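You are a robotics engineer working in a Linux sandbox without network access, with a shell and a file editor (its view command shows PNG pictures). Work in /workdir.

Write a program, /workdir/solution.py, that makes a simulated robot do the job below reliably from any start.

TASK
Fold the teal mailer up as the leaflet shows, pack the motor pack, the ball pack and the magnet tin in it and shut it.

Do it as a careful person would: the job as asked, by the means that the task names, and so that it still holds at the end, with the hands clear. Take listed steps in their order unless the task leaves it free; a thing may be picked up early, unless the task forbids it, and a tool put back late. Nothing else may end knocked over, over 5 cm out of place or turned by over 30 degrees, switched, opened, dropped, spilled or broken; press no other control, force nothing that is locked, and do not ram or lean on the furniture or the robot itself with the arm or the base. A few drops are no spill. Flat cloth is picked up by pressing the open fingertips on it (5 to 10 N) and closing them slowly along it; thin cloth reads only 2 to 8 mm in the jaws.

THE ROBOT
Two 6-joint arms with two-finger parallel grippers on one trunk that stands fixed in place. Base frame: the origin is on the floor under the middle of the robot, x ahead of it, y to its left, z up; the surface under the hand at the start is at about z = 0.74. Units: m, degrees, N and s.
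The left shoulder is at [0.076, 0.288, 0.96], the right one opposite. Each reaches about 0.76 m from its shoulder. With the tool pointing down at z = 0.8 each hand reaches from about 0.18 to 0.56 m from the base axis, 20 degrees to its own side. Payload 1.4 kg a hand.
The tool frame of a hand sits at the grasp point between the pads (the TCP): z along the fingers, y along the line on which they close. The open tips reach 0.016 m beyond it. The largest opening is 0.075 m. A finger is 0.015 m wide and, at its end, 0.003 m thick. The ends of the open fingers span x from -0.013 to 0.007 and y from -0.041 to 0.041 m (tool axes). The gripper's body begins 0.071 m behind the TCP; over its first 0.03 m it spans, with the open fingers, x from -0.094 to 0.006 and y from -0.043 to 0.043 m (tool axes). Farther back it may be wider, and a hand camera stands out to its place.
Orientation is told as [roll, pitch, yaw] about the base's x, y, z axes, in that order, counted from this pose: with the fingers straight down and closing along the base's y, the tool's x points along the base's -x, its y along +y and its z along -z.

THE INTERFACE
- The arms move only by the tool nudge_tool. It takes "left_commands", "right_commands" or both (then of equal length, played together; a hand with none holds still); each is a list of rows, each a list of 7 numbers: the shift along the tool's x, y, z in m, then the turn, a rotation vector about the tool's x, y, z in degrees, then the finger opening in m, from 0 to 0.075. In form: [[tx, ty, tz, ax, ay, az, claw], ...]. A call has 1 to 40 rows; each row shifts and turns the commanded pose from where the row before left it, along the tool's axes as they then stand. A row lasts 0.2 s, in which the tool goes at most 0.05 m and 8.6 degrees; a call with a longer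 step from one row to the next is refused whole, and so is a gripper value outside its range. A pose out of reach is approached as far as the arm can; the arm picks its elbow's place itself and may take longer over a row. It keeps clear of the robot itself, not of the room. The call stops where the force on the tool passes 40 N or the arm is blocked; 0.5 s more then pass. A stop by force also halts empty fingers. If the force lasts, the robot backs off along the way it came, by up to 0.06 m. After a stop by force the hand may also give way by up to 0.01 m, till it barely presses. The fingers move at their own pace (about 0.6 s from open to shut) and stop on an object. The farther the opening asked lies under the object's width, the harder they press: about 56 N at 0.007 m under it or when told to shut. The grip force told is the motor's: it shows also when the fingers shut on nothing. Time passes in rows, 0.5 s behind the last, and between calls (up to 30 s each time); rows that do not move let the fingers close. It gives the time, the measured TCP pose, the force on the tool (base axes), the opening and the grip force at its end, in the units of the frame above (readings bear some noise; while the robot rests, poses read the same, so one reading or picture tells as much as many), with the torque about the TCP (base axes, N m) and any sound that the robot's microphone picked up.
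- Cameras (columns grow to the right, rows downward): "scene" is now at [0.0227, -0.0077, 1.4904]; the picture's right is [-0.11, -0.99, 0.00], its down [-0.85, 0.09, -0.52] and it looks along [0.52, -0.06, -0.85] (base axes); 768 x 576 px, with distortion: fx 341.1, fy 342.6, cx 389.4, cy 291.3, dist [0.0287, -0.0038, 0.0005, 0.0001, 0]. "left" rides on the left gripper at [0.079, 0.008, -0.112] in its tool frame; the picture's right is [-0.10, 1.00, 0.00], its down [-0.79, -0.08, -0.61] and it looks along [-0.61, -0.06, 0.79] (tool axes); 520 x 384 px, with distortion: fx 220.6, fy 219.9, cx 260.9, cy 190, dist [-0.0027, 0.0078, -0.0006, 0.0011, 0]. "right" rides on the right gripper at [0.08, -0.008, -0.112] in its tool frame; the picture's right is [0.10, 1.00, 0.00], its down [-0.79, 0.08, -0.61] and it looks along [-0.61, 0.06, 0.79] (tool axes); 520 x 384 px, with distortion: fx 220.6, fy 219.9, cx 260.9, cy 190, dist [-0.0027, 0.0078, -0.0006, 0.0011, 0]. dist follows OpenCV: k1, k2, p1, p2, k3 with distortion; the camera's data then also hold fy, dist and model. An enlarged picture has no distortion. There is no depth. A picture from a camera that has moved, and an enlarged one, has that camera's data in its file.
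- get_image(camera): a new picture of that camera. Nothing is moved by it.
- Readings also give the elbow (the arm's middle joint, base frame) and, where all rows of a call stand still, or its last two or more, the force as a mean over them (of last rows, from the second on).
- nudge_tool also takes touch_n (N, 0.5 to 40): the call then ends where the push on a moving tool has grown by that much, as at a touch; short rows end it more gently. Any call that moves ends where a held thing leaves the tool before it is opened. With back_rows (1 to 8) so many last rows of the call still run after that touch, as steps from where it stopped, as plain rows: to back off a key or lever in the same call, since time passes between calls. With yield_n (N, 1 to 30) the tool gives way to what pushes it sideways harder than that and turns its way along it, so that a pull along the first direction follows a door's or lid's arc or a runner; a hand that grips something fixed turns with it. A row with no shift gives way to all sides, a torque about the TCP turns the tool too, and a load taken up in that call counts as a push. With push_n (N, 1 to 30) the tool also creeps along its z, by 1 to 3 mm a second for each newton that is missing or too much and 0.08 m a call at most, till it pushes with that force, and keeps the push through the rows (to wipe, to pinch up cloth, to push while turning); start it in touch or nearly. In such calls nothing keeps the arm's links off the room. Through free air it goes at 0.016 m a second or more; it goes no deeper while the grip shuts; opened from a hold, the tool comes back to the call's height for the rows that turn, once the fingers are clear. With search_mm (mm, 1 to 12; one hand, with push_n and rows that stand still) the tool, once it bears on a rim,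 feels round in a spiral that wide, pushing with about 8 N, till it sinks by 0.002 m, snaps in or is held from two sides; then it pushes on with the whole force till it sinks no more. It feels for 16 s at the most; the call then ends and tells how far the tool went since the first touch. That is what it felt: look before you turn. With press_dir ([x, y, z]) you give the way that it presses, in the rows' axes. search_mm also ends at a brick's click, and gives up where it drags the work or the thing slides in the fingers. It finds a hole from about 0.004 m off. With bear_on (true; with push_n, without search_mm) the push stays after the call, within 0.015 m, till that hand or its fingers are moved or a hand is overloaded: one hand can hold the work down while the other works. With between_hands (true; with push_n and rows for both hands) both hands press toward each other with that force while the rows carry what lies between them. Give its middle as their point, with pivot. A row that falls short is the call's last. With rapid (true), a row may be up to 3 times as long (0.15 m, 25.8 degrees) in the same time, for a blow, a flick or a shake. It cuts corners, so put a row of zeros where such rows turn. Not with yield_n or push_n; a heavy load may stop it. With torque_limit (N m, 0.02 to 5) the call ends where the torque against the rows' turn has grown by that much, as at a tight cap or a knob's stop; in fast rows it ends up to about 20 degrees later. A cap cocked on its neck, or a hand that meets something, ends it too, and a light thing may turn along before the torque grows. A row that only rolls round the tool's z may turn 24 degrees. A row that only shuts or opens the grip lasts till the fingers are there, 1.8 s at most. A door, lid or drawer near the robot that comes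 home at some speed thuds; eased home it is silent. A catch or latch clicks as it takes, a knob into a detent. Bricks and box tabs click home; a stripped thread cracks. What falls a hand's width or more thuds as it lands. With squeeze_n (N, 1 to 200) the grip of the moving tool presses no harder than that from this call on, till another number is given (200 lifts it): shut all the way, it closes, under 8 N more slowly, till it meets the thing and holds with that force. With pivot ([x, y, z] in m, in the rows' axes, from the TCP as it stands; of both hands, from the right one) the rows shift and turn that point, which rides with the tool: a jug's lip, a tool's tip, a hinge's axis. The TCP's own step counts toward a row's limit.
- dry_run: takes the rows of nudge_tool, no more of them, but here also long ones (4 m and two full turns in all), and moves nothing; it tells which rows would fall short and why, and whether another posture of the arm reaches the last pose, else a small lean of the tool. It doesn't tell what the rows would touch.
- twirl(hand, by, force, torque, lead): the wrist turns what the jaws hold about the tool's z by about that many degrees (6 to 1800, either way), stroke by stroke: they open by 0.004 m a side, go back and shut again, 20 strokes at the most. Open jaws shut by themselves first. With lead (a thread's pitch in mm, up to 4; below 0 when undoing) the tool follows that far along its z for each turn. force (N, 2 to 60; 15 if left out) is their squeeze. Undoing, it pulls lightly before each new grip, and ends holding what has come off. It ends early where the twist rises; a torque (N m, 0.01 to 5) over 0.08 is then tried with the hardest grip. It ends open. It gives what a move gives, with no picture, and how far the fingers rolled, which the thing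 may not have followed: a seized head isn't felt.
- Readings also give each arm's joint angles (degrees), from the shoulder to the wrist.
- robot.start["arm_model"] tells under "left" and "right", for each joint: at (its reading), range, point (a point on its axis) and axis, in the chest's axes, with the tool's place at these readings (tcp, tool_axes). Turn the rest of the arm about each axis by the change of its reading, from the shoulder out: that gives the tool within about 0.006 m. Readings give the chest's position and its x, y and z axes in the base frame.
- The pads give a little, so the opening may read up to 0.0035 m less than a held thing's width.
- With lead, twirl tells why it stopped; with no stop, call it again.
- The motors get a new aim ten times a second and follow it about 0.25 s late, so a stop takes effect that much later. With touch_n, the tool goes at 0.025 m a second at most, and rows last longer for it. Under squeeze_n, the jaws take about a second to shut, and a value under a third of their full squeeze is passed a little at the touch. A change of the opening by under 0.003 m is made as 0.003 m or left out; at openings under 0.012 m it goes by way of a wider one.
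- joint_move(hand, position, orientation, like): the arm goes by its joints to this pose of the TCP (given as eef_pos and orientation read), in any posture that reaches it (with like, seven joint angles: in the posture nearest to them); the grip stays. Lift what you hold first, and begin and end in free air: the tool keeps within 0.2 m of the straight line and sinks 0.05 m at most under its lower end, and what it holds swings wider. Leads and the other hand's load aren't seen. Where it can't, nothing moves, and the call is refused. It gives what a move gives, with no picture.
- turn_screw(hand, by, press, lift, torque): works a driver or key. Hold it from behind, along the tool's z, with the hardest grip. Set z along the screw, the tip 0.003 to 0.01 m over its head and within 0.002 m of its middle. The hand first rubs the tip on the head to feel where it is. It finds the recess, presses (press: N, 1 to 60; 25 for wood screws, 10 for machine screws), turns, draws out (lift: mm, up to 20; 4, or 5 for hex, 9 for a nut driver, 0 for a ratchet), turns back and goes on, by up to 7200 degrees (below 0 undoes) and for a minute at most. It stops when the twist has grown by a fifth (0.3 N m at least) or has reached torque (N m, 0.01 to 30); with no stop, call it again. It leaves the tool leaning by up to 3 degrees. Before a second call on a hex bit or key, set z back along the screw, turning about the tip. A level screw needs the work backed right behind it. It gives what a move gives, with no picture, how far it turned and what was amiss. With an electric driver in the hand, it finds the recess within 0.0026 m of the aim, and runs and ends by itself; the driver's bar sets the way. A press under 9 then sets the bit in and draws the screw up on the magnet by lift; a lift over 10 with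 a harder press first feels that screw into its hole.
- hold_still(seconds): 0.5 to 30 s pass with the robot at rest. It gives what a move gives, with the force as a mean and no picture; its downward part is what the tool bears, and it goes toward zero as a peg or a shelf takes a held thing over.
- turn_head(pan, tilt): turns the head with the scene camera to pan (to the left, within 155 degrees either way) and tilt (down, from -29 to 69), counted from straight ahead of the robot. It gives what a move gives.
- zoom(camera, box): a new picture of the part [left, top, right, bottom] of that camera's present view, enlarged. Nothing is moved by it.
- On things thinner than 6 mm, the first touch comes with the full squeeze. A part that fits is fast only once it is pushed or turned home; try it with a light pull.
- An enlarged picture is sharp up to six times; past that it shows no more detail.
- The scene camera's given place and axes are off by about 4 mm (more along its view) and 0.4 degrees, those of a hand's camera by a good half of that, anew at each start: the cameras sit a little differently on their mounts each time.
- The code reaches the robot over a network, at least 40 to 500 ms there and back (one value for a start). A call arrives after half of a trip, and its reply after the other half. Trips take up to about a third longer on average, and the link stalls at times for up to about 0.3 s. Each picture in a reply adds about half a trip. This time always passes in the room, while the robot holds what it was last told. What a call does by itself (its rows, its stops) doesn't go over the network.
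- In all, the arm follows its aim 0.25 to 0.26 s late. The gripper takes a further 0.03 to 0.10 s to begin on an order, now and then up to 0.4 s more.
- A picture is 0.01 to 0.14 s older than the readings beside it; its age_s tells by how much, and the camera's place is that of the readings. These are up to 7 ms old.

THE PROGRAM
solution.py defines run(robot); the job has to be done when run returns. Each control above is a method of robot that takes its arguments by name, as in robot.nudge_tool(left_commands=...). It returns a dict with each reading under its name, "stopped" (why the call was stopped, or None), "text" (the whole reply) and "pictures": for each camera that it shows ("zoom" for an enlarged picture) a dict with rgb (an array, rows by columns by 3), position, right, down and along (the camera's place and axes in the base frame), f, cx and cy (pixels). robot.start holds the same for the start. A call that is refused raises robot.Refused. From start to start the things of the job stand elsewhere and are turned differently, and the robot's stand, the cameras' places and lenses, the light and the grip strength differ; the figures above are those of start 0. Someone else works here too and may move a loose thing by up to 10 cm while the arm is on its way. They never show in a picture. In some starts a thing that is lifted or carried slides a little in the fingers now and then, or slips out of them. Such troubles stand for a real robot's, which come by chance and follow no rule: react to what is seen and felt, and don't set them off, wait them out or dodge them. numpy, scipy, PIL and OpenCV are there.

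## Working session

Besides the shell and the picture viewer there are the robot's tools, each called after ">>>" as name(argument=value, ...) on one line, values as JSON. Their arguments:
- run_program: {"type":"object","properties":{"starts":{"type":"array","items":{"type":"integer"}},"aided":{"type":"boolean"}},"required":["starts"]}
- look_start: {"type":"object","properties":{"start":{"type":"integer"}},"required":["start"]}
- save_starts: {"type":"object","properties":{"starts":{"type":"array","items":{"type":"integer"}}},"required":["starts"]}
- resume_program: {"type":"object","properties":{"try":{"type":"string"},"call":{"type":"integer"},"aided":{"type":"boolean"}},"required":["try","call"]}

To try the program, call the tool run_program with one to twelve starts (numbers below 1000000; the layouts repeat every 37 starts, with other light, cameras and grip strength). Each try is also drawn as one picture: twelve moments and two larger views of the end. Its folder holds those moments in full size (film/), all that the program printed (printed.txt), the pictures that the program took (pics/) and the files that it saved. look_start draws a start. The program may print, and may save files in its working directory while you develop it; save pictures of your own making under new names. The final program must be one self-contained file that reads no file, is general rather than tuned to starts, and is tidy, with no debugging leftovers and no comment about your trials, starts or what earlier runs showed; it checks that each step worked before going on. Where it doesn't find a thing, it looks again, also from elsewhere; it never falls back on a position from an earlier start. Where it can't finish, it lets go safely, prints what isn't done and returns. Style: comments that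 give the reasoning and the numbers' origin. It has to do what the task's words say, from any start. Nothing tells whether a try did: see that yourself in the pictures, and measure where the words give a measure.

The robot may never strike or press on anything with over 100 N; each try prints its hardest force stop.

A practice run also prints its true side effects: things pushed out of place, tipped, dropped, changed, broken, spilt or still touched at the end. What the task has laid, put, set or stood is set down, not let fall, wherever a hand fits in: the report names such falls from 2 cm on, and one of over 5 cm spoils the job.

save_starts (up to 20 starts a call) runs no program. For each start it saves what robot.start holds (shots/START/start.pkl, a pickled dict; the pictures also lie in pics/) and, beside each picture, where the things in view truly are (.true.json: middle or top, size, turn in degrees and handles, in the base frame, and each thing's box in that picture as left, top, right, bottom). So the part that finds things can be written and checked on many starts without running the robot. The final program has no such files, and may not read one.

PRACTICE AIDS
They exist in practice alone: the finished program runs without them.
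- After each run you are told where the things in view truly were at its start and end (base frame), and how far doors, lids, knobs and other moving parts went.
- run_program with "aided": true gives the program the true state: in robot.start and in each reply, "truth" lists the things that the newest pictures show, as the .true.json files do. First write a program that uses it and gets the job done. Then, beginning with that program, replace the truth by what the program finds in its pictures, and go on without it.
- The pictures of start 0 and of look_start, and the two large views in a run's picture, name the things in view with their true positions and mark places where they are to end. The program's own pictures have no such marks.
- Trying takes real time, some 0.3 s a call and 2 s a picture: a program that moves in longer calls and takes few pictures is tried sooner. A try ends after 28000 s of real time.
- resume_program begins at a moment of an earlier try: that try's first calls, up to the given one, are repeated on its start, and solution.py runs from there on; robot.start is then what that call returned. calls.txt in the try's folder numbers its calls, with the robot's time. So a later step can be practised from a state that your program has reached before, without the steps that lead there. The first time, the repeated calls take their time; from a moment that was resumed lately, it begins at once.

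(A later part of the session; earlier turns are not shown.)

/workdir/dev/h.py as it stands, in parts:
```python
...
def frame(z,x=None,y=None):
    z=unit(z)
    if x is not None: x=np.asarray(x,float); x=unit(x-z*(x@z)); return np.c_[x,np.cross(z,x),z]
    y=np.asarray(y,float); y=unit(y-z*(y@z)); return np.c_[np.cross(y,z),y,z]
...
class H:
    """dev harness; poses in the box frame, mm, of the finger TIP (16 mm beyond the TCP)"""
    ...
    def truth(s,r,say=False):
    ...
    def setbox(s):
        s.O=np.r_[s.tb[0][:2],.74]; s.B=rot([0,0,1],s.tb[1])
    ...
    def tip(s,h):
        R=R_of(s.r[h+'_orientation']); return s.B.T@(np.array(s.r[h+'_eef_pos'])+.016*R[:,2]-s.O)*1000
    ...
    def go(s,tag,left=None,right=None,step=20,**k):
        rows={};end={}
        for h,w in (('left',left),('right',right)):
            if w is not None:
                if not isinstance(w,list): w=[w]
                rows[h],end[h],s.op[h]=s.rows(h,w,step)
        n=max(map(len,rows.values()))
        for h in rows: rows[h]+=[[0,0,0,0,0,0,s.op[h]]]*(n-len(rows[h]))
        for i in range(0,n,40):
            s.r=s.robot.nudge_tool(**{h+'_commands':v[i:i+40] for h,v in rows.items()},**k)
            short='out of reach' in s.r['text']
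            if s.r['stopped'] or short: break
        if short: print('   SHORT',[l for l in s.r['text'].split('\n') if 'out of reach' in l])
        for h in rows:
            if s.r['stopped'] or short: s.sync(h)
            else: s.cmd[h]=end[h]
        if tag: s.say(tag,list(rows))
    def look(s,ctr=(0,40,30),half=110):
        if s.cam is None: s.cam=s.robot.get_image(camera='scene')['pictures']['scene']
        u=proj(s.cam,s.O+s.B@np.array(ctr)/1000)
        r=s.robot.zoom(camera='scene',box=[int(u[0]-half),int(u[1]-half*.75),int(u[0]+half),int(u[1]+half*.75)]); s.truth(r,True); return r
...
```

>>> run_program(starts=[19], aided=true)

```text
start 19: the program ran to its end; ended at 76 s after 42 calls; force stops 0; side effects: mailer is still touched; picture: runs/010_start19/film.png
truly, at the start (base frame, m): teal mailer middle [0.336, -0.001, 0.741], turned -78.0 degrees; motor pack middle [0.279, 0.287, 0.749], turned -99.0 degrees; teal mailer inside top [0.34, 0.0, 0.743], turned -78.0 degrees; ball pack middle [0.417, 0.238, 0.748], turned 21.0 degrees; magnet tin middle [0.353, -0.45, 0.748], turned -162.0 degrees; teal mailer right outer wall middle [0.363, -0.128, 0.741], turned to -0.0 degrees (shut 90.0, open 0.0); teal mailer right front ear middle [0.278, -0.135, 0.741], turned to -0.0 degrees (shut 90.0, open 0.0); teal mailer right wall top middle [0.37, -0.162, 0.741], turned to 0.0 degrees (shut 90.0, open 0.0); teal mailer right inner wall middle [0.377, -0.196, 0.741], turned to 0.0 degrees (shut 90.0, open 0.0); teal mailer front wall middle [0.252, -0.019, 0.741], turned to 0.0 degrees (shut 90.0, open 0.0); teal mailer right back ear middle [0.443, -0.1, 0.741], turned to 0.0 degrees (shut 90.0, open 0.0); teal mailer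 back wall middle [0.419, 0.017, 0.741], turned to -0.0 degrees (shut 90.0, open 0.0); teal mailer left outer wall middle [0.308, 0.126, 0.741], turned to -0.0 degrees (shut 90.0, open 0.0); teal mailer left wall top middle [0.301, 0.16, 0.741], turned to 0.0 degrees (shut 90.0, open 0.0); teal mailer left inner wall middle [0.294, 0.194, 0.741], turned to 0.0 degrees (shut 90.0, open 0.0); teal mailer left front ear middle [0.229, 0.097, 0.741], turned to -0.0 degrees (shut 90.0, open 0.0)
truly, at the end (base frame, m): teal mailer middle [0.335, -0.002, 0.741], turned -78.0 degrees; motor pack middle [0.279, 0.287, 0.749], turned -99.0 degrees; teal mailer inside top [0.339, -0.001, 0.743], turned -78.0 degrees; ball pack middle [0.417, 0.238, 0.748], turned 21.0 degrees; magnet tin middle [0.353, -0.45, 0.748], turned -162.0 degrees; teal mailer right inner wall middle [0.377, -0.197, 0.742], turned to 0.0 degrees (shut 90.0, open 0.0); teal mailer right wall top middle [0.37, -0.163, 0.742], turned to -0.0 degrees (shut 90.0, open 0.0); teal mailer front wall middle [0.252, -0.02, 0.741], turned to 0.0 degrees (shut 90.0, open 0.0); teal mailer back wall middle [0.419, 0.016, 0.741], turned to 0.0 degrees (shut 90.0, open 0.0); teal mailer right outer wall middle [0.363, -0.129, 0.741], turned to 0.0 degrees (shut 90.0, open 0.0); teal mailer left outer wall middle [0.308, 0.125, 0.741], turned to 0.0 degrees (shut 90.0, open 0.0); teal mailer right back ear middle [0.442, -0.101, 0.742], turned to 0.0 degrees (shut 90.0, open 0.0); teal mailer right front ear middle [0.278, -0.136, 0.742], turned to 0.0 degrees (shut 90.0, open 0.0); teal mailer left front ear middle [0.228, 0.096, 0.742], turned to 0.0 degrees (shut 90.0, open 0.0); teal mailer left back ear middle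 [0.393, 0.132, 0.742], turned to 0.0 degrees (shut 90.0, open 0.0); teal mailer left wall top middle [0.301, 0.159, 0.742], turned to -0.0 degrees (shut 90.0, open 0.0)
truly, parts that move: teal mailer right outer wall turns from 90 (shut) to 0 (open) degrees: -0 at the start, -0 to 1.5 on the way, 0 at the end; teal mailer right front ear turns from 90 (shut) to 0 (open) degrees: -0 at the start, -0 to -0 on the way, 0 at the end; teal mailer right wall top turns from 90 (shut) to 0 (open) degrees: 0 at the start, -0.2 to 6.3 on the way, -0 at the end; teal mailer right inner wall turns from 90 (shut) to 0 (open) degrees: 0 at the start, 0 to 6.2 on the way, 0 at the end; teal mailer front wall turns from 90 (shut) to 0 (open) degrees: 0 at the start, 0 to 0 on the way, 0 at the end; teal mailer right back ear turns from 90 (shut) to 0 (open) degrees: 0 at the start, 0 to 0 on the way, 0 at the end; teal mailer back wall turns from 90 (shut) to 0 (open) degrees: -0 at the start, -0 to -0 on the way, 0 at the end; teal mailer left outer wall turns from 90 (shut) to 0 (open) degrees: -0 at the start, -0 to -0 on the way, 0 at the end
far as the arm can: row 7 (row 7: the arm would meet the other arm; short by 0.035 m and 2.0 degrees)']
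== el 34 push 6 z0 6.049947043066657
in         t=11.5 | r tip [223.2  -3.7  15.4] err [ 5.8 -3.7  0.6] rot 1.4 F [10.6  3.7  4.3] op 20.5  
up         t=13.1 | r tip [223.4  -2.6  15.8] err [ 6.  -2.6 -5.5] rot 1.9 F [ 7.3  2.8 -0.6] op 20.8  
   truth: box [0.336, -0.001, 0.741] yaw -78.0 tilt 0
up2        t=14.8 | r tip [216.3  -1.4  28.5] err [ 0.9 -1.4 -1.9] rot 0.4 F [ 3.8  3.7 -3.2] op 20.5  
   truth: box [0.336, -0.001, 0.741] yaw -78.0 tilt 0
== el 34 push 12 z0 5.77911671833836
in         t=25.1 | r tip [221.6  -2.7  14.9] err [10.2 -2.7  0.3] rot 2.1 F [16.5  1.6  9.6] op 20.5  
up         t=26.8 | r tip [221.9  -3.6  15.7] err [10.5 -3.6 -5.4] rot 3.1 F [10.9 -0.1  1.9] op 20.8  
   truth: box [0.336, -0.001, 0.741] yaw -78.0 tilt 0
up2        t=28.5 | r tip [212.2  -0.7  26. ] err [ 2.8 -0.7 -4.1] rot 1.5 F [ 1.7  2.3 -1.2] op 20.5  
   truth: box [0.336, -0.001, 0.741] yaw -78.0 tilt 0
== el 50 push 10 z0 4.573572934114077
in         t=38.8 | r tip [214.8  -0.6  14.6] err [ 7.3 -0.6 -0.1] rot 1.3 F [8.4 1.9 5.1] op 29.7  
up         t=40.4 | r tip [215.2  -0.5  17.1] err [ 7.7 -0.5 -4.1] rot 2.2 F [ 5.   2.2 -1.8] op 29.7  
   truth: box [0.335, -0.002, 0.741] yaw -78.0 tilt 0, RT -0.2, RO 0.3
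up2        t=42.1 | r tip [207.1  -0.6  29.2] err [ 1.6 -0.6 -1. ] rot 0.4 F [ 1.3  3.9 -3.4] op 29.4  
   truth: box [0.335, -0.002, 0.741] yaw -78.0 tilt 0, RT -0.2
== el 70 push 12 z0 1.6235073360770613
in         t=52.6 | r tip [195.4  -0.6  11.8] err [ 6.6 -0.6 -0.6] rot 1.7 F [ 4.2 -0.2 -0.3] op 59.7  
up         t=54.2 | r tip [195.8  -0.6  16.5] err [ 7.  -0.6 -2.4] rot 1.7 F [ 2.6 -0.6 -1.1] op 59.7  
   truth: box [0.335, -0.002, 0.741] yaw -78.0 tilt 0, RI 0.4, RT 0.5, RO 1.5
up2        t=55.9 | r tip [188.6  -0.   28.2] err [ 1.8 -0.   0.3] rot 0.5 F [ 0.6 -1.2 -2.2] op 59.4  
   truth: box [0.335, -0.002, 0.741] yaw -78.0 tilt 0, RI 0.8, RT 1.0, RO 0.5
== el 90 push 16 z0 1.77636160029071
in         t=68.6 | r tip [230.1  -1.9   2. ] err [17.1 -1.9 -0.2] rot 4.4 F [ 6.6  1.8 -0.4] op 0.0  
up         t=70.4 | r tip [229.6  -2.2   8.7] err [16.6 -2.2 -0. ] rot 4.4 F [ 6.2  0.1 -2.8] op 0.0  
   truth: box [0.335, -0.002, 0.741] yaw -78.0 tilt 0, RI 3.1, RT 3.1
up2        t=72.1 | r tip [228.3  -2.3  17. ] err [17.3 -2.3 -0.8] rot 4.5 F [ 7.4 -1.7 -0.6] op 0.0  
   truth: box [0.335, -0.002, 0.741] yaw -78.0 tilt 0, RI 6.2, RT 6.3, RO 0.8
```

```bash
cd /workdir; cat > dev/e2.py <<'E'
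def run(robot):
    s=H(robot)
    RL=frame([.3,0,-1],x=[0,-1,0])
    s.go('',left=([-70,35,40],RL,0),step=40)
    s.go('',left=([-70,35,-12],RL,0),step=10)
    RR=frame([0,.18,-1],x=[1,0,0])
    P=lambda y,z,R=RR:([60,y,z],R,0)
    s.go('a',right=P(-135,60),step=40)
    s.go('z',right=[P(-130,12),P(-130,-1)],step=5)
    z0=s.tip('right')[2]
    s.go('in',right=[P(-130,z0+.5),P(-104,z0+.5)],step=3)
    arc=lambda t,r,R=RR:P(-54-r*np.cos(np.radians(t)),z0+r*np.sin(np.radians(t)),R)
    s.go('up',right=[arc(t,50) for t in (8,16,24)],step=2); s.look((0,-50,0),80)
    s.go('out',right=P(-130,25),step=10); s.look((0,-50,0),80)
    R2=frame([0,1,-.8],x=[1,0,0])
    s.go('',right=P(-130,8,R2),step=10)
    s.go('under',right=[P(-105,8,R2),arc(45,45,R2)],step=10); s.look((0,-50,0),80)
    for t in (60,90,105,120,135):
        s.go('t%d'%t,right=[arc(u,48,R2 if u<100 else R2) for u in range(45,t+1,15)],step=10); s.look((0,-50,0),80)
        s.go('',right=[arc(u,48,R2) for u in range(t,20,-15)],step=15); s.look((0,-50,0),80)
    robot.hold_still(seconds=20); s.look((0,-50,0),80)
E
cat dev/kin.py dev/h.py dev/e2.py > solution.py
```

```text
(no output)
```

>>> run_program(starts=[19], aided=true)

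```text
start 19: the program ran to its end; ended at 53 s after 34 calls; force stops 0; side effects: mailer is still touched; picture: runs/011_start19/film.png
truly, at the start (base frame, m): teal mailer middle [0.336, -0.001, 0.741], turned -78.0 degrees; motor pack middle [0.279, 0.287, 0.749], turned -99.0 degrees; teal mailer inside top [0.34, 0.0, 0.743], turned -78.0 degrees; ball pack middle [0.417, 0.238, 0.748], turned 21.0 degrees; magnet tin middle [0.353, -0.45, 0.748], turned -162.0 degrees; teal mailer right outer wall middle [0.363, -0.128, 0.741], turned to -0.0 degrees (shut 90.0, open 0.0); teal mailer right front ear middle [0.278, -0.135, 0.741], turned to -0.0 degrees (shut 90.0, open 0.0); teal mailer right wall top middle [0.37, -0.162, 0.741], turned to 0.0 degrees (shut 90.0, open 0.0); teal mailer right inner wall middle [0.377, -0.196, 0.741], turned to 0.0 degrees (shut 90.0, open 0.0); teal mailer front wall middle [0.252, -0.019, 0.741], turned to 0.0 degrees (shut 90.0, open 0.0); teal mailer right back ear middle [0.443, -0.1, 0.741], turned to 0.0 degrees (shut 90.0, open 0.0); teal mailer back wall middle [0.419, 0.017, 0.741], turned to -0.0 degrees (shut 90.0, open 0.0); teal mailer left outer wall middle [0.308, 0.126, 0.741], turned to -0.0 degrees (shut 90.0, open 0.0); teal mailer left wall top middle [0.301, 0.16, 0.741], turned to 0.0 degrees (shut 90.0, open 0.0); teal mailer left inner wall middle [0.294, 0.194, 0.741], turned to 0.0 degrees (shut 90.0, open 0.0); teal mailer left front ear middle [0.229, 0.097, 0.741], turned to -0.0 degrees (shut 90.0, open 0.0)
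truly, at the end (base frame, m): teal mailer middle [0.335, -0.004, 0.741], turned -78.0 degrees; motor pack middle [0.279, 0.287, 0.749], turned -99.0 degrees; teal mailer inside top [0.339, -0.003, 0.743], turned -78.0 degrees; ball pack middle [0.417, 0.238, 0.748], turned 21.0 degrees; teal mailer left outer wall middle [0.308, 0.123, 0.742], turned to 0.0 degrees (shut 90.0, open 0.0); teal mailer left back ear middle [0.393, 0.13, 0.742], turned to 0.1 degrees (shut 90.0, open 0.0); teal mailer back wall middle [0.419, 0.014, 0.741], turned to 0.0 degrees (shut 90.0, open 0.0); teal mailer left wall top middle [0.301, 0.157, 0.742], turned to -0.0 degrees (shut 90.0, open 0.0); teal mailer right front ear middle [0.278, -0.138, 0.742], turned to -0.0 degrees (shut 90.0, open 0.0); teal mailer front wall middle [0.252, -0.022, 0.742], turned to -0.0 degrees (shut 90.0, open 0.0); teal mailer left front ear middle [0.228, 0.095, 0.742], turned to 0.0 degrees (shut 90.0, open 0.0); teal mailer left inner wall middle [0.294, 0.191, 0.742], turned to -0.0 degrees (shut 90.0, open 0.0); teal mailer right outer wall middle [0.363, -0.131, 0.742], turned to -0.0 degrees (shut 90.0, open 0.0); teal mailer left lid wing middle [0.478, 0.139, 0.742], turned to 0.0 degrees (shut 90.0, open 0.0); teal mailer lid middle [0.501, 0.031, 0.742], turned to -0.0 degrees (shut 90.0, open 0.0); teal mailer right wall top middle [0.37, -0.165, 0.742], turned to -0.0 degrees (shut 90.0, open 0.0)
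truly, parts that move: teal mailer right outer wall turns from 90 (shut) to 0 (open) degrees: -0 at the start, -0 to -0 on the way, -0 at the end; teal mailer right front ear turns from 90 (shut) to 0 (open) degrees: -0 at the start, -0 to -0 on the way, -0 at the end; teal mailer right wall top turns from 90 (shut) to 0 (open) degrees: 0 at the start, 0 to 0 on the way, -0 at the end; teal mailer right inner wall turns from 90 (shut) to 0 (open) degrees: 0 at the start, 0 to 0 on the way, 0 at the end; teal mailer front wall turns from 90 (shut) to 0 (open) degrees: 0 at the start, 0 to 0 on the way, -0 at the end; teal mailer right back ear turns from 90 (shut) to 0 (open) degrees: 0 at the start, 0 to 0 on the way, 0 at the end; teal mailer back wall turns from 90 (shut) to 0 (open) degrees: -0 at the start, -0 to -0 on the way, 0 at the end; teal mailer left outer wall turns from 90 (shut) to 0 (open) degrees: -0 at the start, -0 to -0 on the way, 0 at the end
rot 0.0 F [-0.9  1.5 -1. ] op 0.0  ["right hand out of reach, approached as far as the arm can: row 1 (row 1: the arm would meet the robot's body; short by 0.007 m and 8.0 degrees)"]
   truth: box [0.336, -0.002, 0.741] yaw -78.0 tilt 0
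   SHORT ["right hand out of reach, approached as far as the arm can: row 7 (row 7: the arm would meet the robot's body; short by 0.013 m and 0.0 degrees)"]
   truth: box [0.336, -0.002, 0.741] yaw -78.0 tilt 0
   SHORT ["right hand out of reach, approached as far as the arm can: row 1 (row 1: the arm would meet the robot's body; short by 0.009 m and 0.0 degrees)"]
t105       t=23.6 | r tip [ 59.5 -65.5  88.9] err [0. 0. 0.] rot 0.0 F [-1.6  1.  -1.8] op 0.0  ["right hand out of reach, approached as far as the arm can: row 1 (row 1: the arm would meet the robot's body; short by 0.009 m and 0.0 degrees)"]
   truth: box [0.336, -0.002, 0.741] yaw -78.0 tilt 0
   SHORT ["right hand out of reach, approached as far as the arm can: row 5 (row 5: the arm would meet the robot's body; short by 0.013 m and 0.0 degrees)"]
   truth: box [0.336, -0.003, 0.741] yaw -78.0 tilt 0
   SHORT ["right hand out of reach, approached as far as the arm can: row 1 (row 1: the arm would meet the robot's body; short by 0.008 m and 0.0 degrees)"]
t120       t=26.2 | r tip [ 61.4 -66.1  88.3] err [0. 0. 0.] rot 0.0 F [-1.8  0.3 -0.3] op 0.0  ["right hand out of reach, approached as far as the arm can: row 1 (row 1: the arm would meet the robot's body; short by 0.008 m and 0.0 degrees)"]
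   truth: box [0.336, -0.003, 0.741] yaw -78.0 tilt 0
   SHORT ["right hand out of reach, approached as far as the arm can: row 7 (row 7: the arm would meet the robot's body; short by 0.012 m and 0.0 degrees)"]
   truth: box [0.336, -0.003, 0.741] yaw -78.0 tilt 0
   SHORT ["right hand out of reach, approached as far as the arm can: row 1 (row 1: the arm would meet the robot's body; short by 0.009 m and 0.0 degrees)"]
t135       t=29.2 | r tip [ 59.1 -66.   88.4] err [0. 0. 0.] rot 0.0 F [-0.7  0.1 -0.8] op 0.0  ["right hand out of reach, approached as far as the arm can: row 1 (row 1: the arm would meet the robot's body; short by 0.009 m and 0.0 degrees)"]
   truth: box [0.336, -0.003, 0.741] yaw -78.0 tilt 0
   SHORT ["right hand out of reach, approached as far as the arm can: row 9 (row 9: the arm would meet the robot's body; short by 0.011 m and 0.0 degrees)"]
   truth: box [0.336, -0.003, 0.741] yaw -78.0 tilt 0
   truth: box [0.335, -0.004, 0.741] yaw -78.0 tilt 0
```

```bash
cd /workdir; head -12 $(ls -d runs/* | tail -1)/printed.txt
```

```text
   SHORT ["right hand out of reach, approached as far as the arm can: row 12 (row 12: the arm would meet the robot's body; short by 0.006 m and 3.0 degrees)"]
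a          t=6.5 | r tip [  64.5 -124.3   74.8] err [0. 0. 0.] rot 0.0 F [-1.2  1.5  0.4] op 0.0  ["right hand out of reach, approached as far as the arm can: row 12 (row 12: the arm would meet the robot's body; short by 0.006 m and 3.0 degrees)"]
   SHORT ["right hand out of reach, approached as far as the arm can: row 8 (row 8: the arm would meet the robot's body; short by 0.005 m and 1.0 degrees)"]
z          t=8.7 | r tip [  61.2 -126.8   41.9] err [0. 0. 0.] rot 0.0 F [0.7 0.8 1. ] op 0.0  ["right hand out of reach, approached as far as the arm can: row 8 (row 8: the arm would meet the robot's body; short by 0.005 m and 1.0 degrees)"]
in         t=11.5 | r tip [  61.3 -103.5   42.7] err [1.3 0.5 0.2] rot 0.8 F [ 0.8 -1.4 -0.2] op 0.0  
up         t=14.5 | r tip [ 60.8 -99.3  61.7] err [ 0.8  0.4 -0.6] rot 0.9 F [-1.6  1.4 -1.1] op 0.0  
   truth: box [0.336, -0.002, 0.741] yaw -78.0 tilt 0
   SHORT ["right hand out of reach, approached as far as the arm can: row 4 (row 4: the arm would meet the robot's body; short by 0.01 m and 0.0 degrees)"]
out        t=16.0 | r tip [  61.  -116.9   42.4] err [0. 0. 0.] rot 0.0 F [0.9 1.2 1.9] op 0.0  ["right hand out of reach, approached as far as the arm can: row 4 (row 4: the arm would meet the robot's body; short by 0.01 m and 0.0 degrees)"]
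   truth: box [0.336, -0.002, 0.741] yaw -78.0 tilt 0
   SHORT ["right hand out of reach, approached as far as the arm can: row 1 (row 1: the arm would meet the robot's body; short by 0.007 m and 7.0 degrees)"]
   SHORT ["right hand out of reach, approached as far as the arm can: row 1 (row 1: the arm would meet the robot's body; short by 0.007 m and 7.0 degrees)"]
```

```bash
cd /workdir; python3 - <<'E'
t=open('dev/h.py').read()
t=t.replace("if short: print('   SHORT',[l for l in s.r['text'].split('\\n') if 'out of reach' in l])","if short: raise RuntimeError(tag+str([l for l in s.r['text'].split('\\n') if 'out of reach' in l]))")
open('dev/h.py','w').write(t)
t=open('dev/e2.py').read()
t=t.replace("RR=frame([0,.18,-1],x=[1,0,0])","RR=frame([-.1,.18,-1],x=[1,0,0])").replace("R2=frame([0,1,-.8],x=[1,0,0])","R2=frame([-.5,.8,-.8],x=[1,0,0])")
open('dev/e2.py','w').write(t)
E
cat dev/kin.py dev/h.py dev/e2.py > solution.py
```

```text
(no output)
```

>>> run_program(starts=[16], aided=true)

```text
start 16: the program ran to its end; ended at 64 s after 34 calls; force stops 1, the hardest at 40 N; side effects: mailer is still touched; picture: runs/012_start16/film.png
truly, at the start (base frame, m): teal mailer middle [0.42, 0.022, 0.741], turned -75.0 degrees; motor pack middle [0.406, 0.326, 0.749], turned 81.0 degrees; teal mailer inside top [0.424, 0.023, 0.743], turned -75.0 degrees; ball pack middle [0.538, 0.325, 0.748], turned 117.0 degrees; magnet tin middle [0.438, -0.264, 0.748], turned 77.0 degrees; teal mailer left inner wall middle [0.368, 0.215, 0.741], turned to 0.0 degrees (shut 90.0, open 0.0); teal mailer right front ear middle [0.37, -0.114, 0.741], turned to -0.0 degrees (shut 90.0, open 0.0); teal mailer left wall top middle [0.377, 0.181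, 0.741], turned to 0.0 degrees (shut 90.0, open 0.0); teal mailer front wall middle [0.338, 0.0, 0.741], turned to 0.0 degrees (shut 90.0, open 0.0); teal mailer left outer wall middle [0.386, 0.148, 0.741], turned to -0.0 degrees (shut 90.0, open 0.0); teal mailer left front ear middle [0.308, 0.115, 0.741], turned to -0.0 degrees (shut 90.0, open 0.0); teal mailer right outer wall middle [0.454, -0.103, 0.741], turned to -0.0 degrees (shut 90.0, open 0.0); teal mailer right wall top middle [0.463, -0.137, 0.741], turned to 0.0 degrees (shut 90.0, open 0.0); teal mailer left back ear middle [0.47, 0.159, 0.741], turned to 0.0 degrees (shut 90.0, open 0.0); teal mailer right inner wall middle [0.472, -0.17, 0.741], turned to 0.0 degrees (shut 90.0, open 0.0); teal mailer right back ear middle [0.533, -0.07, 0.741], turned to 0.0 degrees (shut 90.0, open 0.0)
truly, at the end (base frame, m): teal mailer middle [0.421, 0.02, 0.741], turned -75.0 degrees; motor pack middle [0.406, 0.326, 0.749], turned 81.0 degrees; teal mailer inside top [0.424, 0.022, 0.743], turned -75.0 degrees; ball pack middle [0.538, 0.325, 0.748], turned 117.0 degrees; magnet tin middle [0.438, -0.264, 0.748], turned 77.0 degrees; teal mailer right front ear middle [0.371, -0.116, 0.742], turned to -0.0 degrees (shut 90.0, open 0.0); teal mailer left back ear middle [0.47, 0.157, 0.742], turned to 0.1 degrees (shut 90.0, open 0.0); teal mailer left outer wall middle [0.386, 0.146, 0.742], turned to 0.0 degrees (shut 90.0, open 0.0); teal mailer front wall middle [0.338, -0.002, 0.742], turned to -0.0 degrees (shut 90.0, open 0.0); teal mailer back wall middle [0.503, 0.043, 0.741], turned to 0.0 degrees (shut 90.0, open 0.0); teal mailer left wall top middle [0.377, 0.179, 0.742], turned to -0.0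 degrees (shut 90.0, open 0.0); teal mailer right outer wall middle [0.455, -0.105, 0.742], turned to 0.0 degrees (shut 90.0, open 0.0); teal mailer left inner wall middle [0.367, 0.212, 0.742], turned to -0.0 degrees (shut 90.0, open 0.0); teal mailer left front ear middle [0.308, 0.113, 0.742], turned to 0.0 degrees (shut 90.0, open 0.0); teal mailer left lid wing middle [0.555, 0.172, 0.741], turned to 0.0 degrees (shut 90.0, open 0.0); teal mailer right wall top middle [0.464, -0.138, 0.742], turned to -0.0 degrees (shut 90.0, open 0.0)
truly, parts that move: teal mailer left inner wall turns from 90 (shut) to 0 (open) degrees: 0 at the start, 0 to 0 on the way, -0 at the end; teal mailer right front ear turns from 90 (shut) to 0 (open) degrees: -0 at the start, -0 to -0 on the way, -0 at the end; teal mailer left wall top turns from 90 (shut) to 0 (open) degrees: 0 at the start, 0 to 0 on the way, -0 at the end; teal mailer front wall turns from 90 (shut) to 0 (open) degrees: 0 at the start, 0 to 0 on the way, -0 at the end; teal mailer left outer wall turns from 90 (shut) to 0 (open) degrees: -0 at the start, -0 to -0 on the way, 0 at the end; teal mailer left front ear turns from 90 (shut) to 0 (open) degrees: -0 at the start, -0 to -0 on the way, 0 at the end; teal mailer right outer wall turns from 90 (shut) to 0 (open) degrees: -0 at the start, -0 to -0 on the way, 0 at the end; teal mailer right wall top turns from 90 (shut) to 0 (open) degrees: 0 at the start, 0 to 0 on the way, -0 at the end
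a          t=7.0 | r tip [  60.1 -133.6   61.1] err [0.1 1.4 1.1] rot 0.5 F [0.9 0.6 2.3] op 0.0  
z          t=10.2 | r tip [  61.8 -130.4    2.5] err [ 1.8 -0.4  3.5] rot 0.8 F [-0.5 -4.6 15. ] op 0.0  
in         t=12.9 | r tip [  63.7 -128.     2.4] err [  3.7 -24.   -0.6] rot 5.2 F [ -2.3 -10.4  15.9] op 0.0  
up         t=15.9 | r tip [  59.8 -101.4   20.9] err [-0.2 -1.7 -1.9] rot 0.4 F [-0.7  0.3 -1.9] op 0.0  
   truth: box [0.421, 0.021, 0.741] yaw -75.0 tilt 0
out        t=17.5 | r tip [  61.5 -131.1   23.2] err [ 1.5 -1.1 -1.8] rot 0.2 F [-0.5  2.6 -1.7] op 0.0  
   truth: box [0.421, 0.021, 0.741] yaw -75.0 tilt 0
under      t=20.2 | r tip [  60.7 -124.4   13.9] err [0. 0. 0.] rot 0.0 F [-0.  -1.2  3. ] op 0.0 stopped in row 3 (right hand): the force on the tool passed its limit at 40 N (the readings are from after the 
   truth: box [0.421, 0.021, 0.742] yaw -75.0 tilt 0
t60        t=22.3 | r tip [ 61.9 -79.9  41.2] err [ 1.9 -1.9 -2.9] rot 0.8 F [ 0.1 -1.1 -2.7] op 0.0  
   truth: box [0.421, 0.021, 0.742] yaw -75.0 tilt 0
   truth: box [0.421, 0.021, 0.741] yaw -75.0 tilt 0
t90        t=26.0 | r tip [ 60.2 -55.3  48.3] err [ 0.2 -1.3 -2.2] rot 0.7 F [ 0.1 -0.8 -2.7] op 0.0  
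   truth: box [0.421, 0.021, 0.741] yaw -75.0 tilt 0
   truth: box [0.421, 0.021, 0.741] yaw -75.0 tilt 0
t105       t=30.5 | r tip [ 60.6 -42.9  46.2] err [ 0.6 -1.3 -2.7] rot 0.6 F [-0.2 -3.   3.6] op 0.0  
   truth: box [0.421, 0.021, 0.741] yaw -75.0 tilt 0
   truth: box [0.421, 0.021, 0.741] yaw -75.0 tilt 0
t120       t=35.5 | r tip [ 60.1 -31.3  41.9] err [ 0.1 -1.3 -2.1] rot 0.6 F [ 0.5 -2.5  0.8] op 0.0  
   truth: box [0.421, 0.021, 0.741] yaw -75.0 tilt 0
   truth: box [0.421, 0.021, 0.741] yaw -75.0 tilt 0
t135       t=41.2 | r tip [ 60.8 -22.8  33.6] err [ 0.8 -2.7 -2.9] rot 0.9 F [ 1.2 -2.1  2.1] op 0.0  
   truth: box [0.421, 0.021, 0.741] yaw -75.0 tilt 0
   truth: box [0.421, 0.021, 0.741] yaw -75.0 tilt 0
   truth: box [0.421, 0.021, 0.741] yaw -75.0 tilt 0
```

```bash
cd /workdir; head -10 $(ls -d runs/* | tail -1)/printed.txt
```

```text
a          t=7.0 | r tip [  60.1 -133.6   61.1] err [0.1 1.4 1.1] rot 0.5 F [0.9 0.6 2.3] op 0.0  
z          t=10.2 | r tip [  61.8 -130.4    2.5] err [ 1.8 -0.4  3.5] rot 0.8 F [-0.5 -4.6 15. ] op 0.0  
in         t=12.9 | r tip [  63.7 -128.     2.4] err [  3.7 -24.   -0.6] rot 5.2 F [ -2.3 -10.4  15.9] op 0.0  
up         t=15.9 | r tip [  59.8 -101.4   20.9] err [-0.2 -1.7 -1.9] rot 0.4 F [-0.7  0.3 -1.9] op 0.0  
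   truth: box [0.421, 0.021, 0.741] yaw -75.0 tilt 0
out        t=17.5 | r tip [  61.5 -131.1   23.2] err [ 1.5 -1.1 -1.8] rot 0.2 F [-0.5  2.6 -1.7] op 0.0  
   truth: box [0.421, 0.021, 0.741] yaw -75.0 tilt 0
under      t=20.2 | r tip [  60.7 -124.4   13.9] err [0. 0. 0.] rot 0.0 F [-0.  -1.2  3. ] op 0.0 stopped in row 3 (right hand): the force on the tool passed its limit at 40 N (the readings are from after the 
   truth: box [0.421, 0.021, 0.742] yaw -75.0 tilt 0
t60        t=22.3 | r tip [ 61.9 -79.9  41.2] err [ 1.9 -1.9 -2.9] rot 0.8 F [ 0.1 -1.1 -2.7] op 0.0  
```

```bash
cd /workdir; cat > dev/e2.py <<'E'
def run(robot):
    s=H(robot)
    RH=frame([-.3,0,-1],x=[0,-1,0])
    s.go('',right=([70,35,40],RH,0),step=40)
    s.go('',right=([70,35,-10],RH,0),step=10)
    RR=frame([0,0.05,-1],x=[-.35,1,0])
    P=lambda y,z,R=RR:([-60,y,z],R,0)
    s.go('',left=P(-135,60),step=40)
    s.go('z',left=[P(-127,12),P(-127,0)],step=5)
    z0=s.tip('left')[2]
    s.go('in',left=[P(-127,z0),P(-100,z0)],step=6)
    for z in (1,2,3,5): s.go('z%d'%z,left=P(-100,z0+z),step=.5)
    arc=lambda t,r,R=RR:P(-54-r*np.cos(np.radians(t)),z0+r*np.sin(np.radians(t)),R)
    s.go('up',left=[arc(t,47) for t in (8,16,24)],step=2); s.look((0,-50,0),80)
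    if s.ang['FW']<5: return
    s.go('up',left=[arc(t,50) for t in (35,45)],step=4); s.look((0,-50,0),80)
    s.go('',left=P(-130,35),step=10); s.look((0,-50,0),80)
    R2=frame([.6,.6,-1],x=[-1,.3,0])
    s.go('',left=P(-130,12,R2),step=10)
    s.go('under',left=[P(-105,12,R2),arc(45,40,R2)],step=10); s.look((0,-50,0),80)
    for t in (75,90,105,120):
        s.go('t%d'%t,left=[arc(u,45,R2) for u in range(45,t+1,15)],step=10); s.look((0,-50,0),80)
        s.go('',left=[arc(u,45,R2) for u in range(t,20,-15)],step=15); s.look((0,-50,0),80)
    robot.hold_still(seconds=20); s.look((0,-50,0),80)
E
cat dev/kin.py dev/h.py dev/e2.py > solution.py
```

```text
(no output)
```

>>> run_program(starts=[16], aided=true)

```text
start 16: the program ran to its end; ended at 21 s after 11 calls; force stops 0; side effects: mailer is still touched; picture: runs/013_start16/film.png
truly, at the start (base frame, m): teal mailer middle [0.42, 0.022, 0.741], turned -75.0 degrees; motor pack middle [0.406, 0.326, 0.749], turned 81.0 degrees; teal mailer inside top [0.424, 0.023, 0.743], turned -75.0 degrees; ball pack middle [0.538, 0.325, 0.748], turned 117.0 degrees; magnet tin middle [0.438, -0.264, 0.748], turned 77.0 degrees; teal mailer left inner wall middle [0.368, 0.215, 0.741], turned to 0.0 degrees (shut 90.0, open 0.0); teal mailer right front ear middle [0.37, -0.114, 0.741], turned to -0.0 degrees (shut 90.0, open 0.0); teal mailer left wall top middle [0.377, 0.181, 0.741], turned to 0.0 degrees (shut 90.0, open 0.0); teal mailer front wall middle [0.338, 0.0, 0.741], turned to 0.0 degrees (shut 90.0, open 0.0); teal mailer left outer wall middle [0.386, 0.148, 0.741], turned to -0.0 degrees (shut 90.0, open 0.0); teal mailer left front ear middle [0.308, 0.115, 0.741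], turned to -0.0 degrees (shut 90.0, open 0.0); teal mailer right outer wall middle [0.454, -0.103, 0.741], turned to -0.0 degrees (shut 90.0, open 0.0); teal mailer right wall top middle [0.463, -0.137, 0.741], turned to 0.0 degrees (shut 90.0, open 0.0); teal mailer left back ear middle [0.47, 0.159, 0.741], turned to 0.0 degrees (shut 90.0, open 0.0); teal mailer right inner wall middle [0.472, -0.17, 0.741], turned to 0.0 degrees (shut 90.0, open 0.0); teal mailer right back ear middle [0.533, -0.07, 0.741], turned to 0.0 degrees (shut 90.0, open 0.0)
truly, at the end (base frame, m): teal mailer middle [0.421, 0.023, 0.741], turned -75.0 degrees; motor pack middle [0.406, 0.326, 0.749], turned 81.0 degrees; teal mailer inside top [0.425, 0.024, 0.743], turned -75.0 degrees; ball pack middle [0.538, 0.325, 0.748], turned 117.0 degrees; magnet tin middle [0.438, -0.264, 0.748], turned 77.0 degrees; teal mailer right outer wall middle [0.454, -0.103, 0.742], turned to 0.0 degrees (shut 90.0, open 0.0); teal mailer right back ear middle [0.532, -0.071, 0.742], turned to 0.0 degrees (shut 90.0, open 0.0); teal mailer left front ear middle [0.31, 0.117, 0.742], turned to 0.0 degrees (shut 90.0, open 0.0); teal mailer front wall middle [0.339, 0.001, 0.742], turned to -0.0 degrees (shut 90.0, open 0.0); teal mailer right wall top middle [0.463, -0.136, 0.742], turned to -0.0 degrees (shut 90.0, open 0.0); teal mailer back wall middle [0.504, 0.045, 0.741], turned to 0.0 degrees (shut 90.0, open 0.0); teal mailer left outer wall middle [0.388, 0.149, 0.742], turned to 0.1 degrees (shut 90.0, open 0.0); teal mailer right inner wall middle [0.471, -0.17, 0.742], turned to -0.0 degrees (shut 90.0, open 0.0); teal mailer right front ear middle [0.37, -0.113, 0.742], turned to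 0.0 degrees (shut 90.0, open 0.0); teal mailer right lid wing middle [0.613, -0.041, 0.742], turned to 0.0 degrees (shut 90.0, open 0.0); teal mailer left wall top middle [0.379, 0.183, 0.742], turned to -0.0 degrees (shut 90.0, open 0.0)
truly, parts that move: teal mailer left inner wall turns from 90 (shut) to 0 (open) degrees: 0 at the start, 0 to 0 on the way, -0 at the end; teal mailer right front ear turns from 90 (shut) to 0 (open) degrees: -0 at the start, -0 to -0 on the way, 0 at the end; teal mailer left wall top turns from 90 (shut) to 0 (open) degrees: 0 at the start, 0 to 0 on the way, -0 at the end; teal mailer front wall turns from 90 (shut) to 0 (open) degrees: 0 at the start, 0 to 0 on the way, -0 at the end; teal mailer left outer wall turns from 90 (shut) to 0 (open) degrees: -0 at the start, -0 to 0.1 on the way, 0.1 at the end; teal mailer left front ear turns from 90 (shut) to 0 (open) degrees: -0 at the start, -0 to -0 on the way, 0 at the end; teal mailer right outer wall turns from 90 (shut) to 0 (open) degrees: -0 at the start, -0 to -0 on the way, 0 at the end; teal mailer right wall top turns from 90 (shut) to 0 (open) degrees: 0 at the start, 0 to 0 on the way, -0 at the end
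z          t=11.4 | l tip [ -60.  -127.2    4.3] err [-0.  -0.2  4.3] rot 0.3 F [-2.5 -4.3 14.1] op 0.0  
in         t=13.2 | l tip [ -62.5 -115.1    5. ] err [ -2.5 -15.1   0.7] rot 4.0 F [-1.  -6.9  9. ] op 0.0  
z1         t=14.3 | l tip [ -62.4 -112.4    5.3] err [ -2.4 -12.4  -0. ] rot 3.4 F [-2.6 -7.   8.9] op 0.0  
z2         t=15.5 | l tip [ -62.4 -112.3    5.3] err [ -2.4 -12.3  -1. ] rot 3.4 F [-1.  -6.4  9.1] op 0.0  
z3         t=16.7 | l tip [ -59.7 -102.1    7.3] err [ 0.3 -2.1 -0. ] rot 0.8 F [-0.7 -1.7  1.3] op 0.0  
z5         t=18.3 | l tip [ -59.1 -101.9    7.6] err [ 0.9 -1.9 -1.7] rot 0.7 F [ 0.5 -0.8 -0.3] op 0.0  
up         t=20.7 | l tip [-58.7 -98.7  22.1] err [ 1.3 -1.8 -1.3] rot 0.8 F [ 0.5  0.6 -1.8] op 0.0  
   truth: box [0.421, 0.023, 0.741] yaw -75.0 tilt 0
```

```bash
cd /workdir; head -8 $(ls -d runs/* | tail -1)/printed.txt
```

```text
z          t=11.4 | l tip [ -60.  -127.2    4.3] err [-0.  -0.2  4.3] rot 0.3 F [-2.5 -4.3 14.1] op 0.0  
in         t=13.2 | l tip [ -62.5 -115.1    5. ] err [ -2.5 -15.1   0.7] rot 4.0 F [-1.  -6.9  9. ] op 0.0  
z1         t=14.3 | l tip [ -62.4 -112.4    5.3] err [ -2.4 -12.4  -0. ] rot 3.4 F [-2.6 -7.   8.9] op 0.0  
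z2         t=15.5 | l tip [ -62.4 -112.3    5.3] err [ -2.4 -12.3  -1. ] rot 3.4 F [-1.  -6.4  9.1] op 0.0  
z3         t=16.7 | l tip [ -59.7 -102.1    7.3] err [ 0.3 -2.1 -0. ] rot 0.8 F [-0.7 -1.7  1.3] op 0.0  
z5         t=18.3 | l tip [ -59.1 -101.9    7.6] err [ 0.9 -1.9 -1.7] rot 0.7 F [ 0.5 -0.8 -0.3] op 0.0  
up         t=20.7 | l tip [-58.7 -98.7  22.1] err [ 1.3 -1.8 -1.3] rot 0.8 F [ 0.5  0.6 -1.8] op 0.0  
   truth: box [0.421, 0.023, 0.741] yaw -75.0 tilt 0
```

```bash
cd /workdir; cat > dev/e2.py <<'E'
def run(robot):
    s=H(robot)
    RL=frame([.15,0,-1],x=[0,-1,0])
    s.go('',left=([-30,0,40],RL,0),step=40)
    s.go('',left=([-30,0,-12],RL,0),step=10)
    for face,lean in [('edge',-25),('edge',-15),('edge',-6),('edge',5),('out',-12),('out',0),('out',12),('pad',8),('pad',16)]:
      for dz in (0,1.5):
        z=[-np.sin(np.radians(lean)),0,-np.cos(np.radians(lean))]
        RR=frame(z,x=[-1,0,0] if face=='edge' else [0,-1,0])
        op=70 if face=='pad' else 0
        off=RR[:,1]*op/2*(-np.sign(RR[0,1])) if face!='edge' else -6*RR[:,0]
        P=lambda x,z:(np.array([x,0,z])+off,RR,op)
        s.go('',right=P(250,40),step=40)
        s.go('',right=[P(243,10),P(243,-2)],step=6)
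        z0=s.tip('right')[2]-off[2]; f0=s.r['right_wrist_force'][2]
        s.go('',right=[P(243,z0+dz),P(213,z0+dz)],step=4)
        t=s.tip('right')-off; F=s.B.T@np.array(s.r['right_wrist_force'])
        s.go('',right=[P(213,z0+6),P(212,z0+16)],step=1.5)
        t2=s.tip('right')-off; F2=s.B.T@np.array(s.r['right_wrist_force'])
        s.truth(robot.zoom(camera='scene',box=[400,200,560,320])); a=s.ang
        h=132*np.sin(np.radians(a['RO']))+69*np.radians(a['RT'])+62*np.radians(a['RI'])
        print('%s lean %d dz %.1f z0 %.1f (%.0fN) in: x %.1f z %.1f F %.0f %.0f | up: x %.1f F %.0f %.0f lift %.1f'%(face,lean,dz,z0,f0,t[0],t[2],F[0],F[2],t2[0],F2[0],F2[2],h),s.r['stopped'] or '')
        s.go('',right=[P(255,z0+16),P(255,50)],step=20)
        if h>.5:
            s.truth(robot.zoom(camera='scene',box=[400,200,560,320])); print('      left',[a[k] for k in ('RO','RT','RI')])
            s.go('',right=[P(215,50),P(215,z0+1),P(215,50)],step=20)
        s.setbox()
E
cat dev/kin.py dev/h.py dev/e2.py > solution.py
```

```text
(no output)
```

>>> run_program(starts=[19], aided=true)

```text
start 19: the program ran to its end; ended at 229 s after 140 calls; force stops 0; side effects: mailer is still touched; picture: runs/014_start19/film.png
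truly, at the start (base frame, m): teal mailer middle [0.336, -0.001, 0.741], turned -78.0 degrees; motor pack middle [0.279, 0.287, 0.749], turned -99.0 degrees; teal mailer inside top [0.34, 0.0, 0.743], turned -78.0 degrees; ball pack middle [0.417, 0.238, 0.748], turned 21.0 degrees; magnet tin middle [0.353, -0.45, 0.748], turned -162.0 degrees; teal mailer right outer wall middle [0.363, -0.128, 0.741], turned to -0.0 degrees (shut 90.0, open 0.0); teal mailer right front ear middle [0.278, -0.135, 0.741], turned to -0.0 degrees (shut 90.0, open 0.0); teal mailer right wall top middle [0.37, -0.162, 0.741], turned to 0.0 degrees (shut 90.0, open 0.0); teal mailer right inner wall middle [0.377, -0.196, 0.741], turned to 0.0 degrees (shut 90.0, open 0.0); teal mailer front wall middle [0.252, -0.019, 0.741], turned to 0.0 degrees (shut 90.0, open 0.0); teal mailer right back ear middle [0.443, -0.1, 0.741], turned to 0.0 degrees (shut 90.0, open 0.0); teal mailer back wall middle [0.419, 0.017, 0.741], turned to -0.0 degrees (shut 90.0, open 0.0); teal mailer left outer wall middle [0.308, 0.126, 0.741], turned to -0.0 degrees (shut 90.0, open 0.0); teal mailer left wall top middle [0.301, 0.16, 0.741], turned to 0.0 degrees (shut 90.0, open 0.0); teal mailer left inner wall middle [0.294, 0.194, 0.741], turned to 0.0 degrees (shut 90.0, open 0.0); teal mailer left front ear middle [0.229, 0.097, 0.741], turned to -0.0 degrees (shut 90.0, open 0.0)
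truly, at the end (base frame, m): teal mailer middle [0.335, -0.004, 0.741], turned -78.0 degrees; motor pack middle [0.279, 0.287, 0.749], turned -99.0 degrees; teal mailer inside top [0.339, -0.003, 0.743], turned -78.0 degrees; ball pack middle [0.417, 0.238, 0.748], turned 21.0 degrees; magnet tin middle [0.353, -0.45, 0.748], turned -162.0 degrees; teal mailer right inner wall middle [0.377, -0.199, 0.743], turned to 1.0 degrees (shut 90.0, open 0.0); teal mailer right wall top middle [0.37, -0.165, 0.742], turned to 0.8 degrees (shut 90.0, open 0.0); teal mailer front wall middle [0.252, -0.022, 0.742], turned to 0.0 degrees (shut 90.0, open 0.0); teal mailer right outer wall middle [0.363, -0.131, 0.741], turned to 0.0 degrees (shut 90.0, open 0.0); teal mailer back wall middle [0.419, 0.014, 0.741], turned to 0.0 degrees (shut 90.0, open 0.0); teal mailer left outer wall middle [0.307, 0.123, 0.742], turned to 0.0 degrees (shut 90.0, open 0.0); teal mailer left front ear middle [0.227, 0.094, 0.742], turned to 0.0 degrees (shut 90.0, open 0.0); teal mailer left back ear middle [0.392, 0.13, 0.742], turned to 0.0 degrees (shut 90.0, open 0.0); teal mailer right front ear middle [0.278, -0.138, 0.742], turned to 0.0 degrees (shut 90.0, open 0.0); teal mailer right back ear middle [0.442, -0.102, 0.742], turned to 0.0 degrees (shut 90.0, open 0.0); teal mailer left wall top middle [0.3, 0.157, 0.742], turned to -0.0 degrees (shut 90.0, open 0.0)
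truly, parts that move: teal mailer right outer wall turns from 90 (shut) to 0 (open) degrees: -0 at the start, -0 to 5 on the way, 0 at the end; teal mailer right front ear turns from 90 (shut) to 0 (open) degrees: -0 at the start, -0 to -0 on the way, 0 at the end; teal mailer right wall top turns from 90 (shut) to 0 (open) degrees: 0 at the start, 0 to 4.9 on the way, 0.8 at the end; teal mailer right inner wall turns from 90 (shut) to 0 (open) degrees: 0 at the start, 0 to 4.6 on the way, 1 at the end; teal mailer front wall turns from 90 (shut) to 0 (open) degrees: 0 at the start, 0 to 0 on the way, 0 at the end; teal mailer right back ear turns from 90 (shut) to 0 (open) degrees: 0 at the start, 0 to 0 on the way, 0 at the end; teal mailer back wall turns from 90 (shut) to 0 (open) degrees: -0 at the start, -0 to -0 on the way, 0 at the end; teal mailer left outer wall turns from 90 (shut) to 0 (open) degrees: -0 at the start, -0 to -0 on the way, 0 at the end
edge lean -25 dz 0.0 z0 -1.3 (1N) in: x 216.2 z 0.4 F 1 2 | up: x 212.7 F 0 -2 lift 0.0 
edge lean -25 dz 1.5 z0 0.2 (3N) in: x 213.3 z 3.0 F 2 1 | up: x 212.8 F 1 -1 lift 0.0 
edge lean -15 dz 0.0 z0 -0.3 (0N) in: x 223.0 z 1.4 F 4 0 | up: x 221.5 F 4 -2 lift 16.4 
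      left [0.0, 0.7, 0.8]
edge lean -15 dz 1.5 z0 0.4 (2N) in: x 213.7 z 3.6 F 1 0 | up: x 212.5 F 1 -2 lift 0.4 
edge lean -6 dz 0.0 z0 1.1 (6N) in: x 224.0 z 2.0 F 6 -0 | up: x 222.8 F 4 -2 lift 14.7 
      left [0.0, 0.7, 0.8]
edge lean -6 dz 1.5 z0 1.0 (7N) in: x 224.3 z 1.9 F 6 0 | up: x 222.8 F 4 -0 lift 15.2 
      left [0.0, 0.7, 0.8]
edge lean 5 dz 0.0 z0 2.8 (10N) in: x 235.7 z 2.6 F 11 11 | up: x 213.8 F -0 -1 lift 3.6 
      left [0.3, 1.3, 1.2]
edge lean 5 dz 1.5 z0 2.2 (15N) in: x 225.3 z 3.1 F 8 5 | up: x 224.7 F 5 -2 lift 12.1 
      left [0.2, 1.0, 1.2]
out lean -12 dz 0.0 z0 -1.7 (1N) in: x 225.4 z 0.7 F 5 1 | up: x 223.5 F 3 -1 lift 20.8 
      left [0.0, 0.4, 0.6]
out lean -12 dz 1.5 z0 -0.5 (1N) in: x 212.6 z 1.8 F 1 0 | up: x 212.5 F 0 -1 lift 0.9 
      left [0.0, 0.3, 0.5]
out lean 0 dz 0.0 z0 -1.6 (3N) in: x 225.1 z -0.5 F 5 2 | up: x 223.7 F 5 -2 lift 16.5 
      left [0.0, 0.6, 0.7]
out lean 0 dz 1.5 z0 -1.8 (2N) in: x 225.3 z -0.3 F 5 -1 | up: x 223.8 F 5 -4 lift 16.2 
      left [0.1, 0.6, 0.7]
out lean 12 dz 0.0 z0 0.2 (4N) in: x 225.6 z 0.1 F 5 3 | up: x 224.6 F 6 -2 lift 14.1 
      left [0.0, 0.9, 1.0]
out lean 12 dz 1.5 z0 0.2 (5N) in: x 224.8 z 0.7 F 6 1 | up: x 223.9 F 5 -0 lift 15.5 
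      left [0.0, 0.8, 1.0]
pad lean 8 dz 0.0 z0 -1.0 (3N) in: x 221.4 z -1.5 F 3 1 | up: x 220.4 F 4 -1 lift 17.8 
      left [0.0, 0.8, 0.9]
pad lean 8 dz 1.5 z0 -0.9 (1N) in: x 221.6 z 1.2 F 4 -0 | up: x 213.2 F 2 1 lift 3.4 
      left [0.3, 1.1, 1.3]
pad lean 16 dz 0.0 z0 -0.3 (2N) in: x 222.0 z -1.1 F 4 -0 | up: x 221.0 F 2 -1 lift 17.6 
      left [0.0, 0.9, 1.0]
pad lean 16 dz 1.5 z0 -0.2 (-0N) in: x 222.2 z 1.3 F 3 -2 | up: x 221.4 F 3 -2 lift 15.7 
      left [0.0, 0.8, 1.0]
```

```bash
cd /workdir; head -14 $(ls -d runs/* | tail -1)/printed.txt
```

```text
edge lean -25 dz 0.0 z0 -1.3 (1N) in: x 216.2 z 0.4 F 1 2 | up: x 212.7 F 0 -2 lift 0.0 
edge lean -25 dz 1.5 z0 0.2 (3N) in: x 213.3 z 3.0 F 2 1 | up: x 212.8 F 1 -1 lift 0.0 
edge lean -15 dz 0.0 z0 -0.3 (0N) in: x 223.0 z 1.4 F 4 0 | up: x 221.5 F 4 -2 lift 16.4 
      left [0.0, 0.7, 0.8]
edge lean -15 dz 1.5 z0 0.4 (2N) in: x 213.7 z 3.6 F 1 0 | up: x 212.5 F 1 -2 lift 0.4 
edge lean -6 dz 0.0 z0 1.1 (6N) in: x 224.0 z 2.0 F 6 -0 | up: x 222.8 F 4 -2 lift 14.7 
      left [0.0, 0.7, 0.8]
edge lean -6 dz 1.5 z0 1.0 (7N) in: x 224.3 z 1.9 F 6 0 | up: x 222.8 F 4 -0 lift 15.2 
      left [0.0, 0.7, 0.8]
edge lean 5 dz 0.0 z0 2.8 (10N) in: x 235.7 z 2.6 F 11 11 | up: x 213.8 F -0 -1 lift 3.6 
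      left [0.3, 1.3, 1.2]
edge lean 5 dz 1.5 z0 2.2 (15N) in: x 225.3 z 3.1 F 8 5 | up: x 224.7 F 5 -2 lift 12.1 
      left [0.2, 1.0, 1.2]
out lean -12 dz 0.0 z0 -1.7 (1N) in: x 225.4 z 0.7 F 5 1 | up: x 223.5 F 3 -1 lift 20.8 
```

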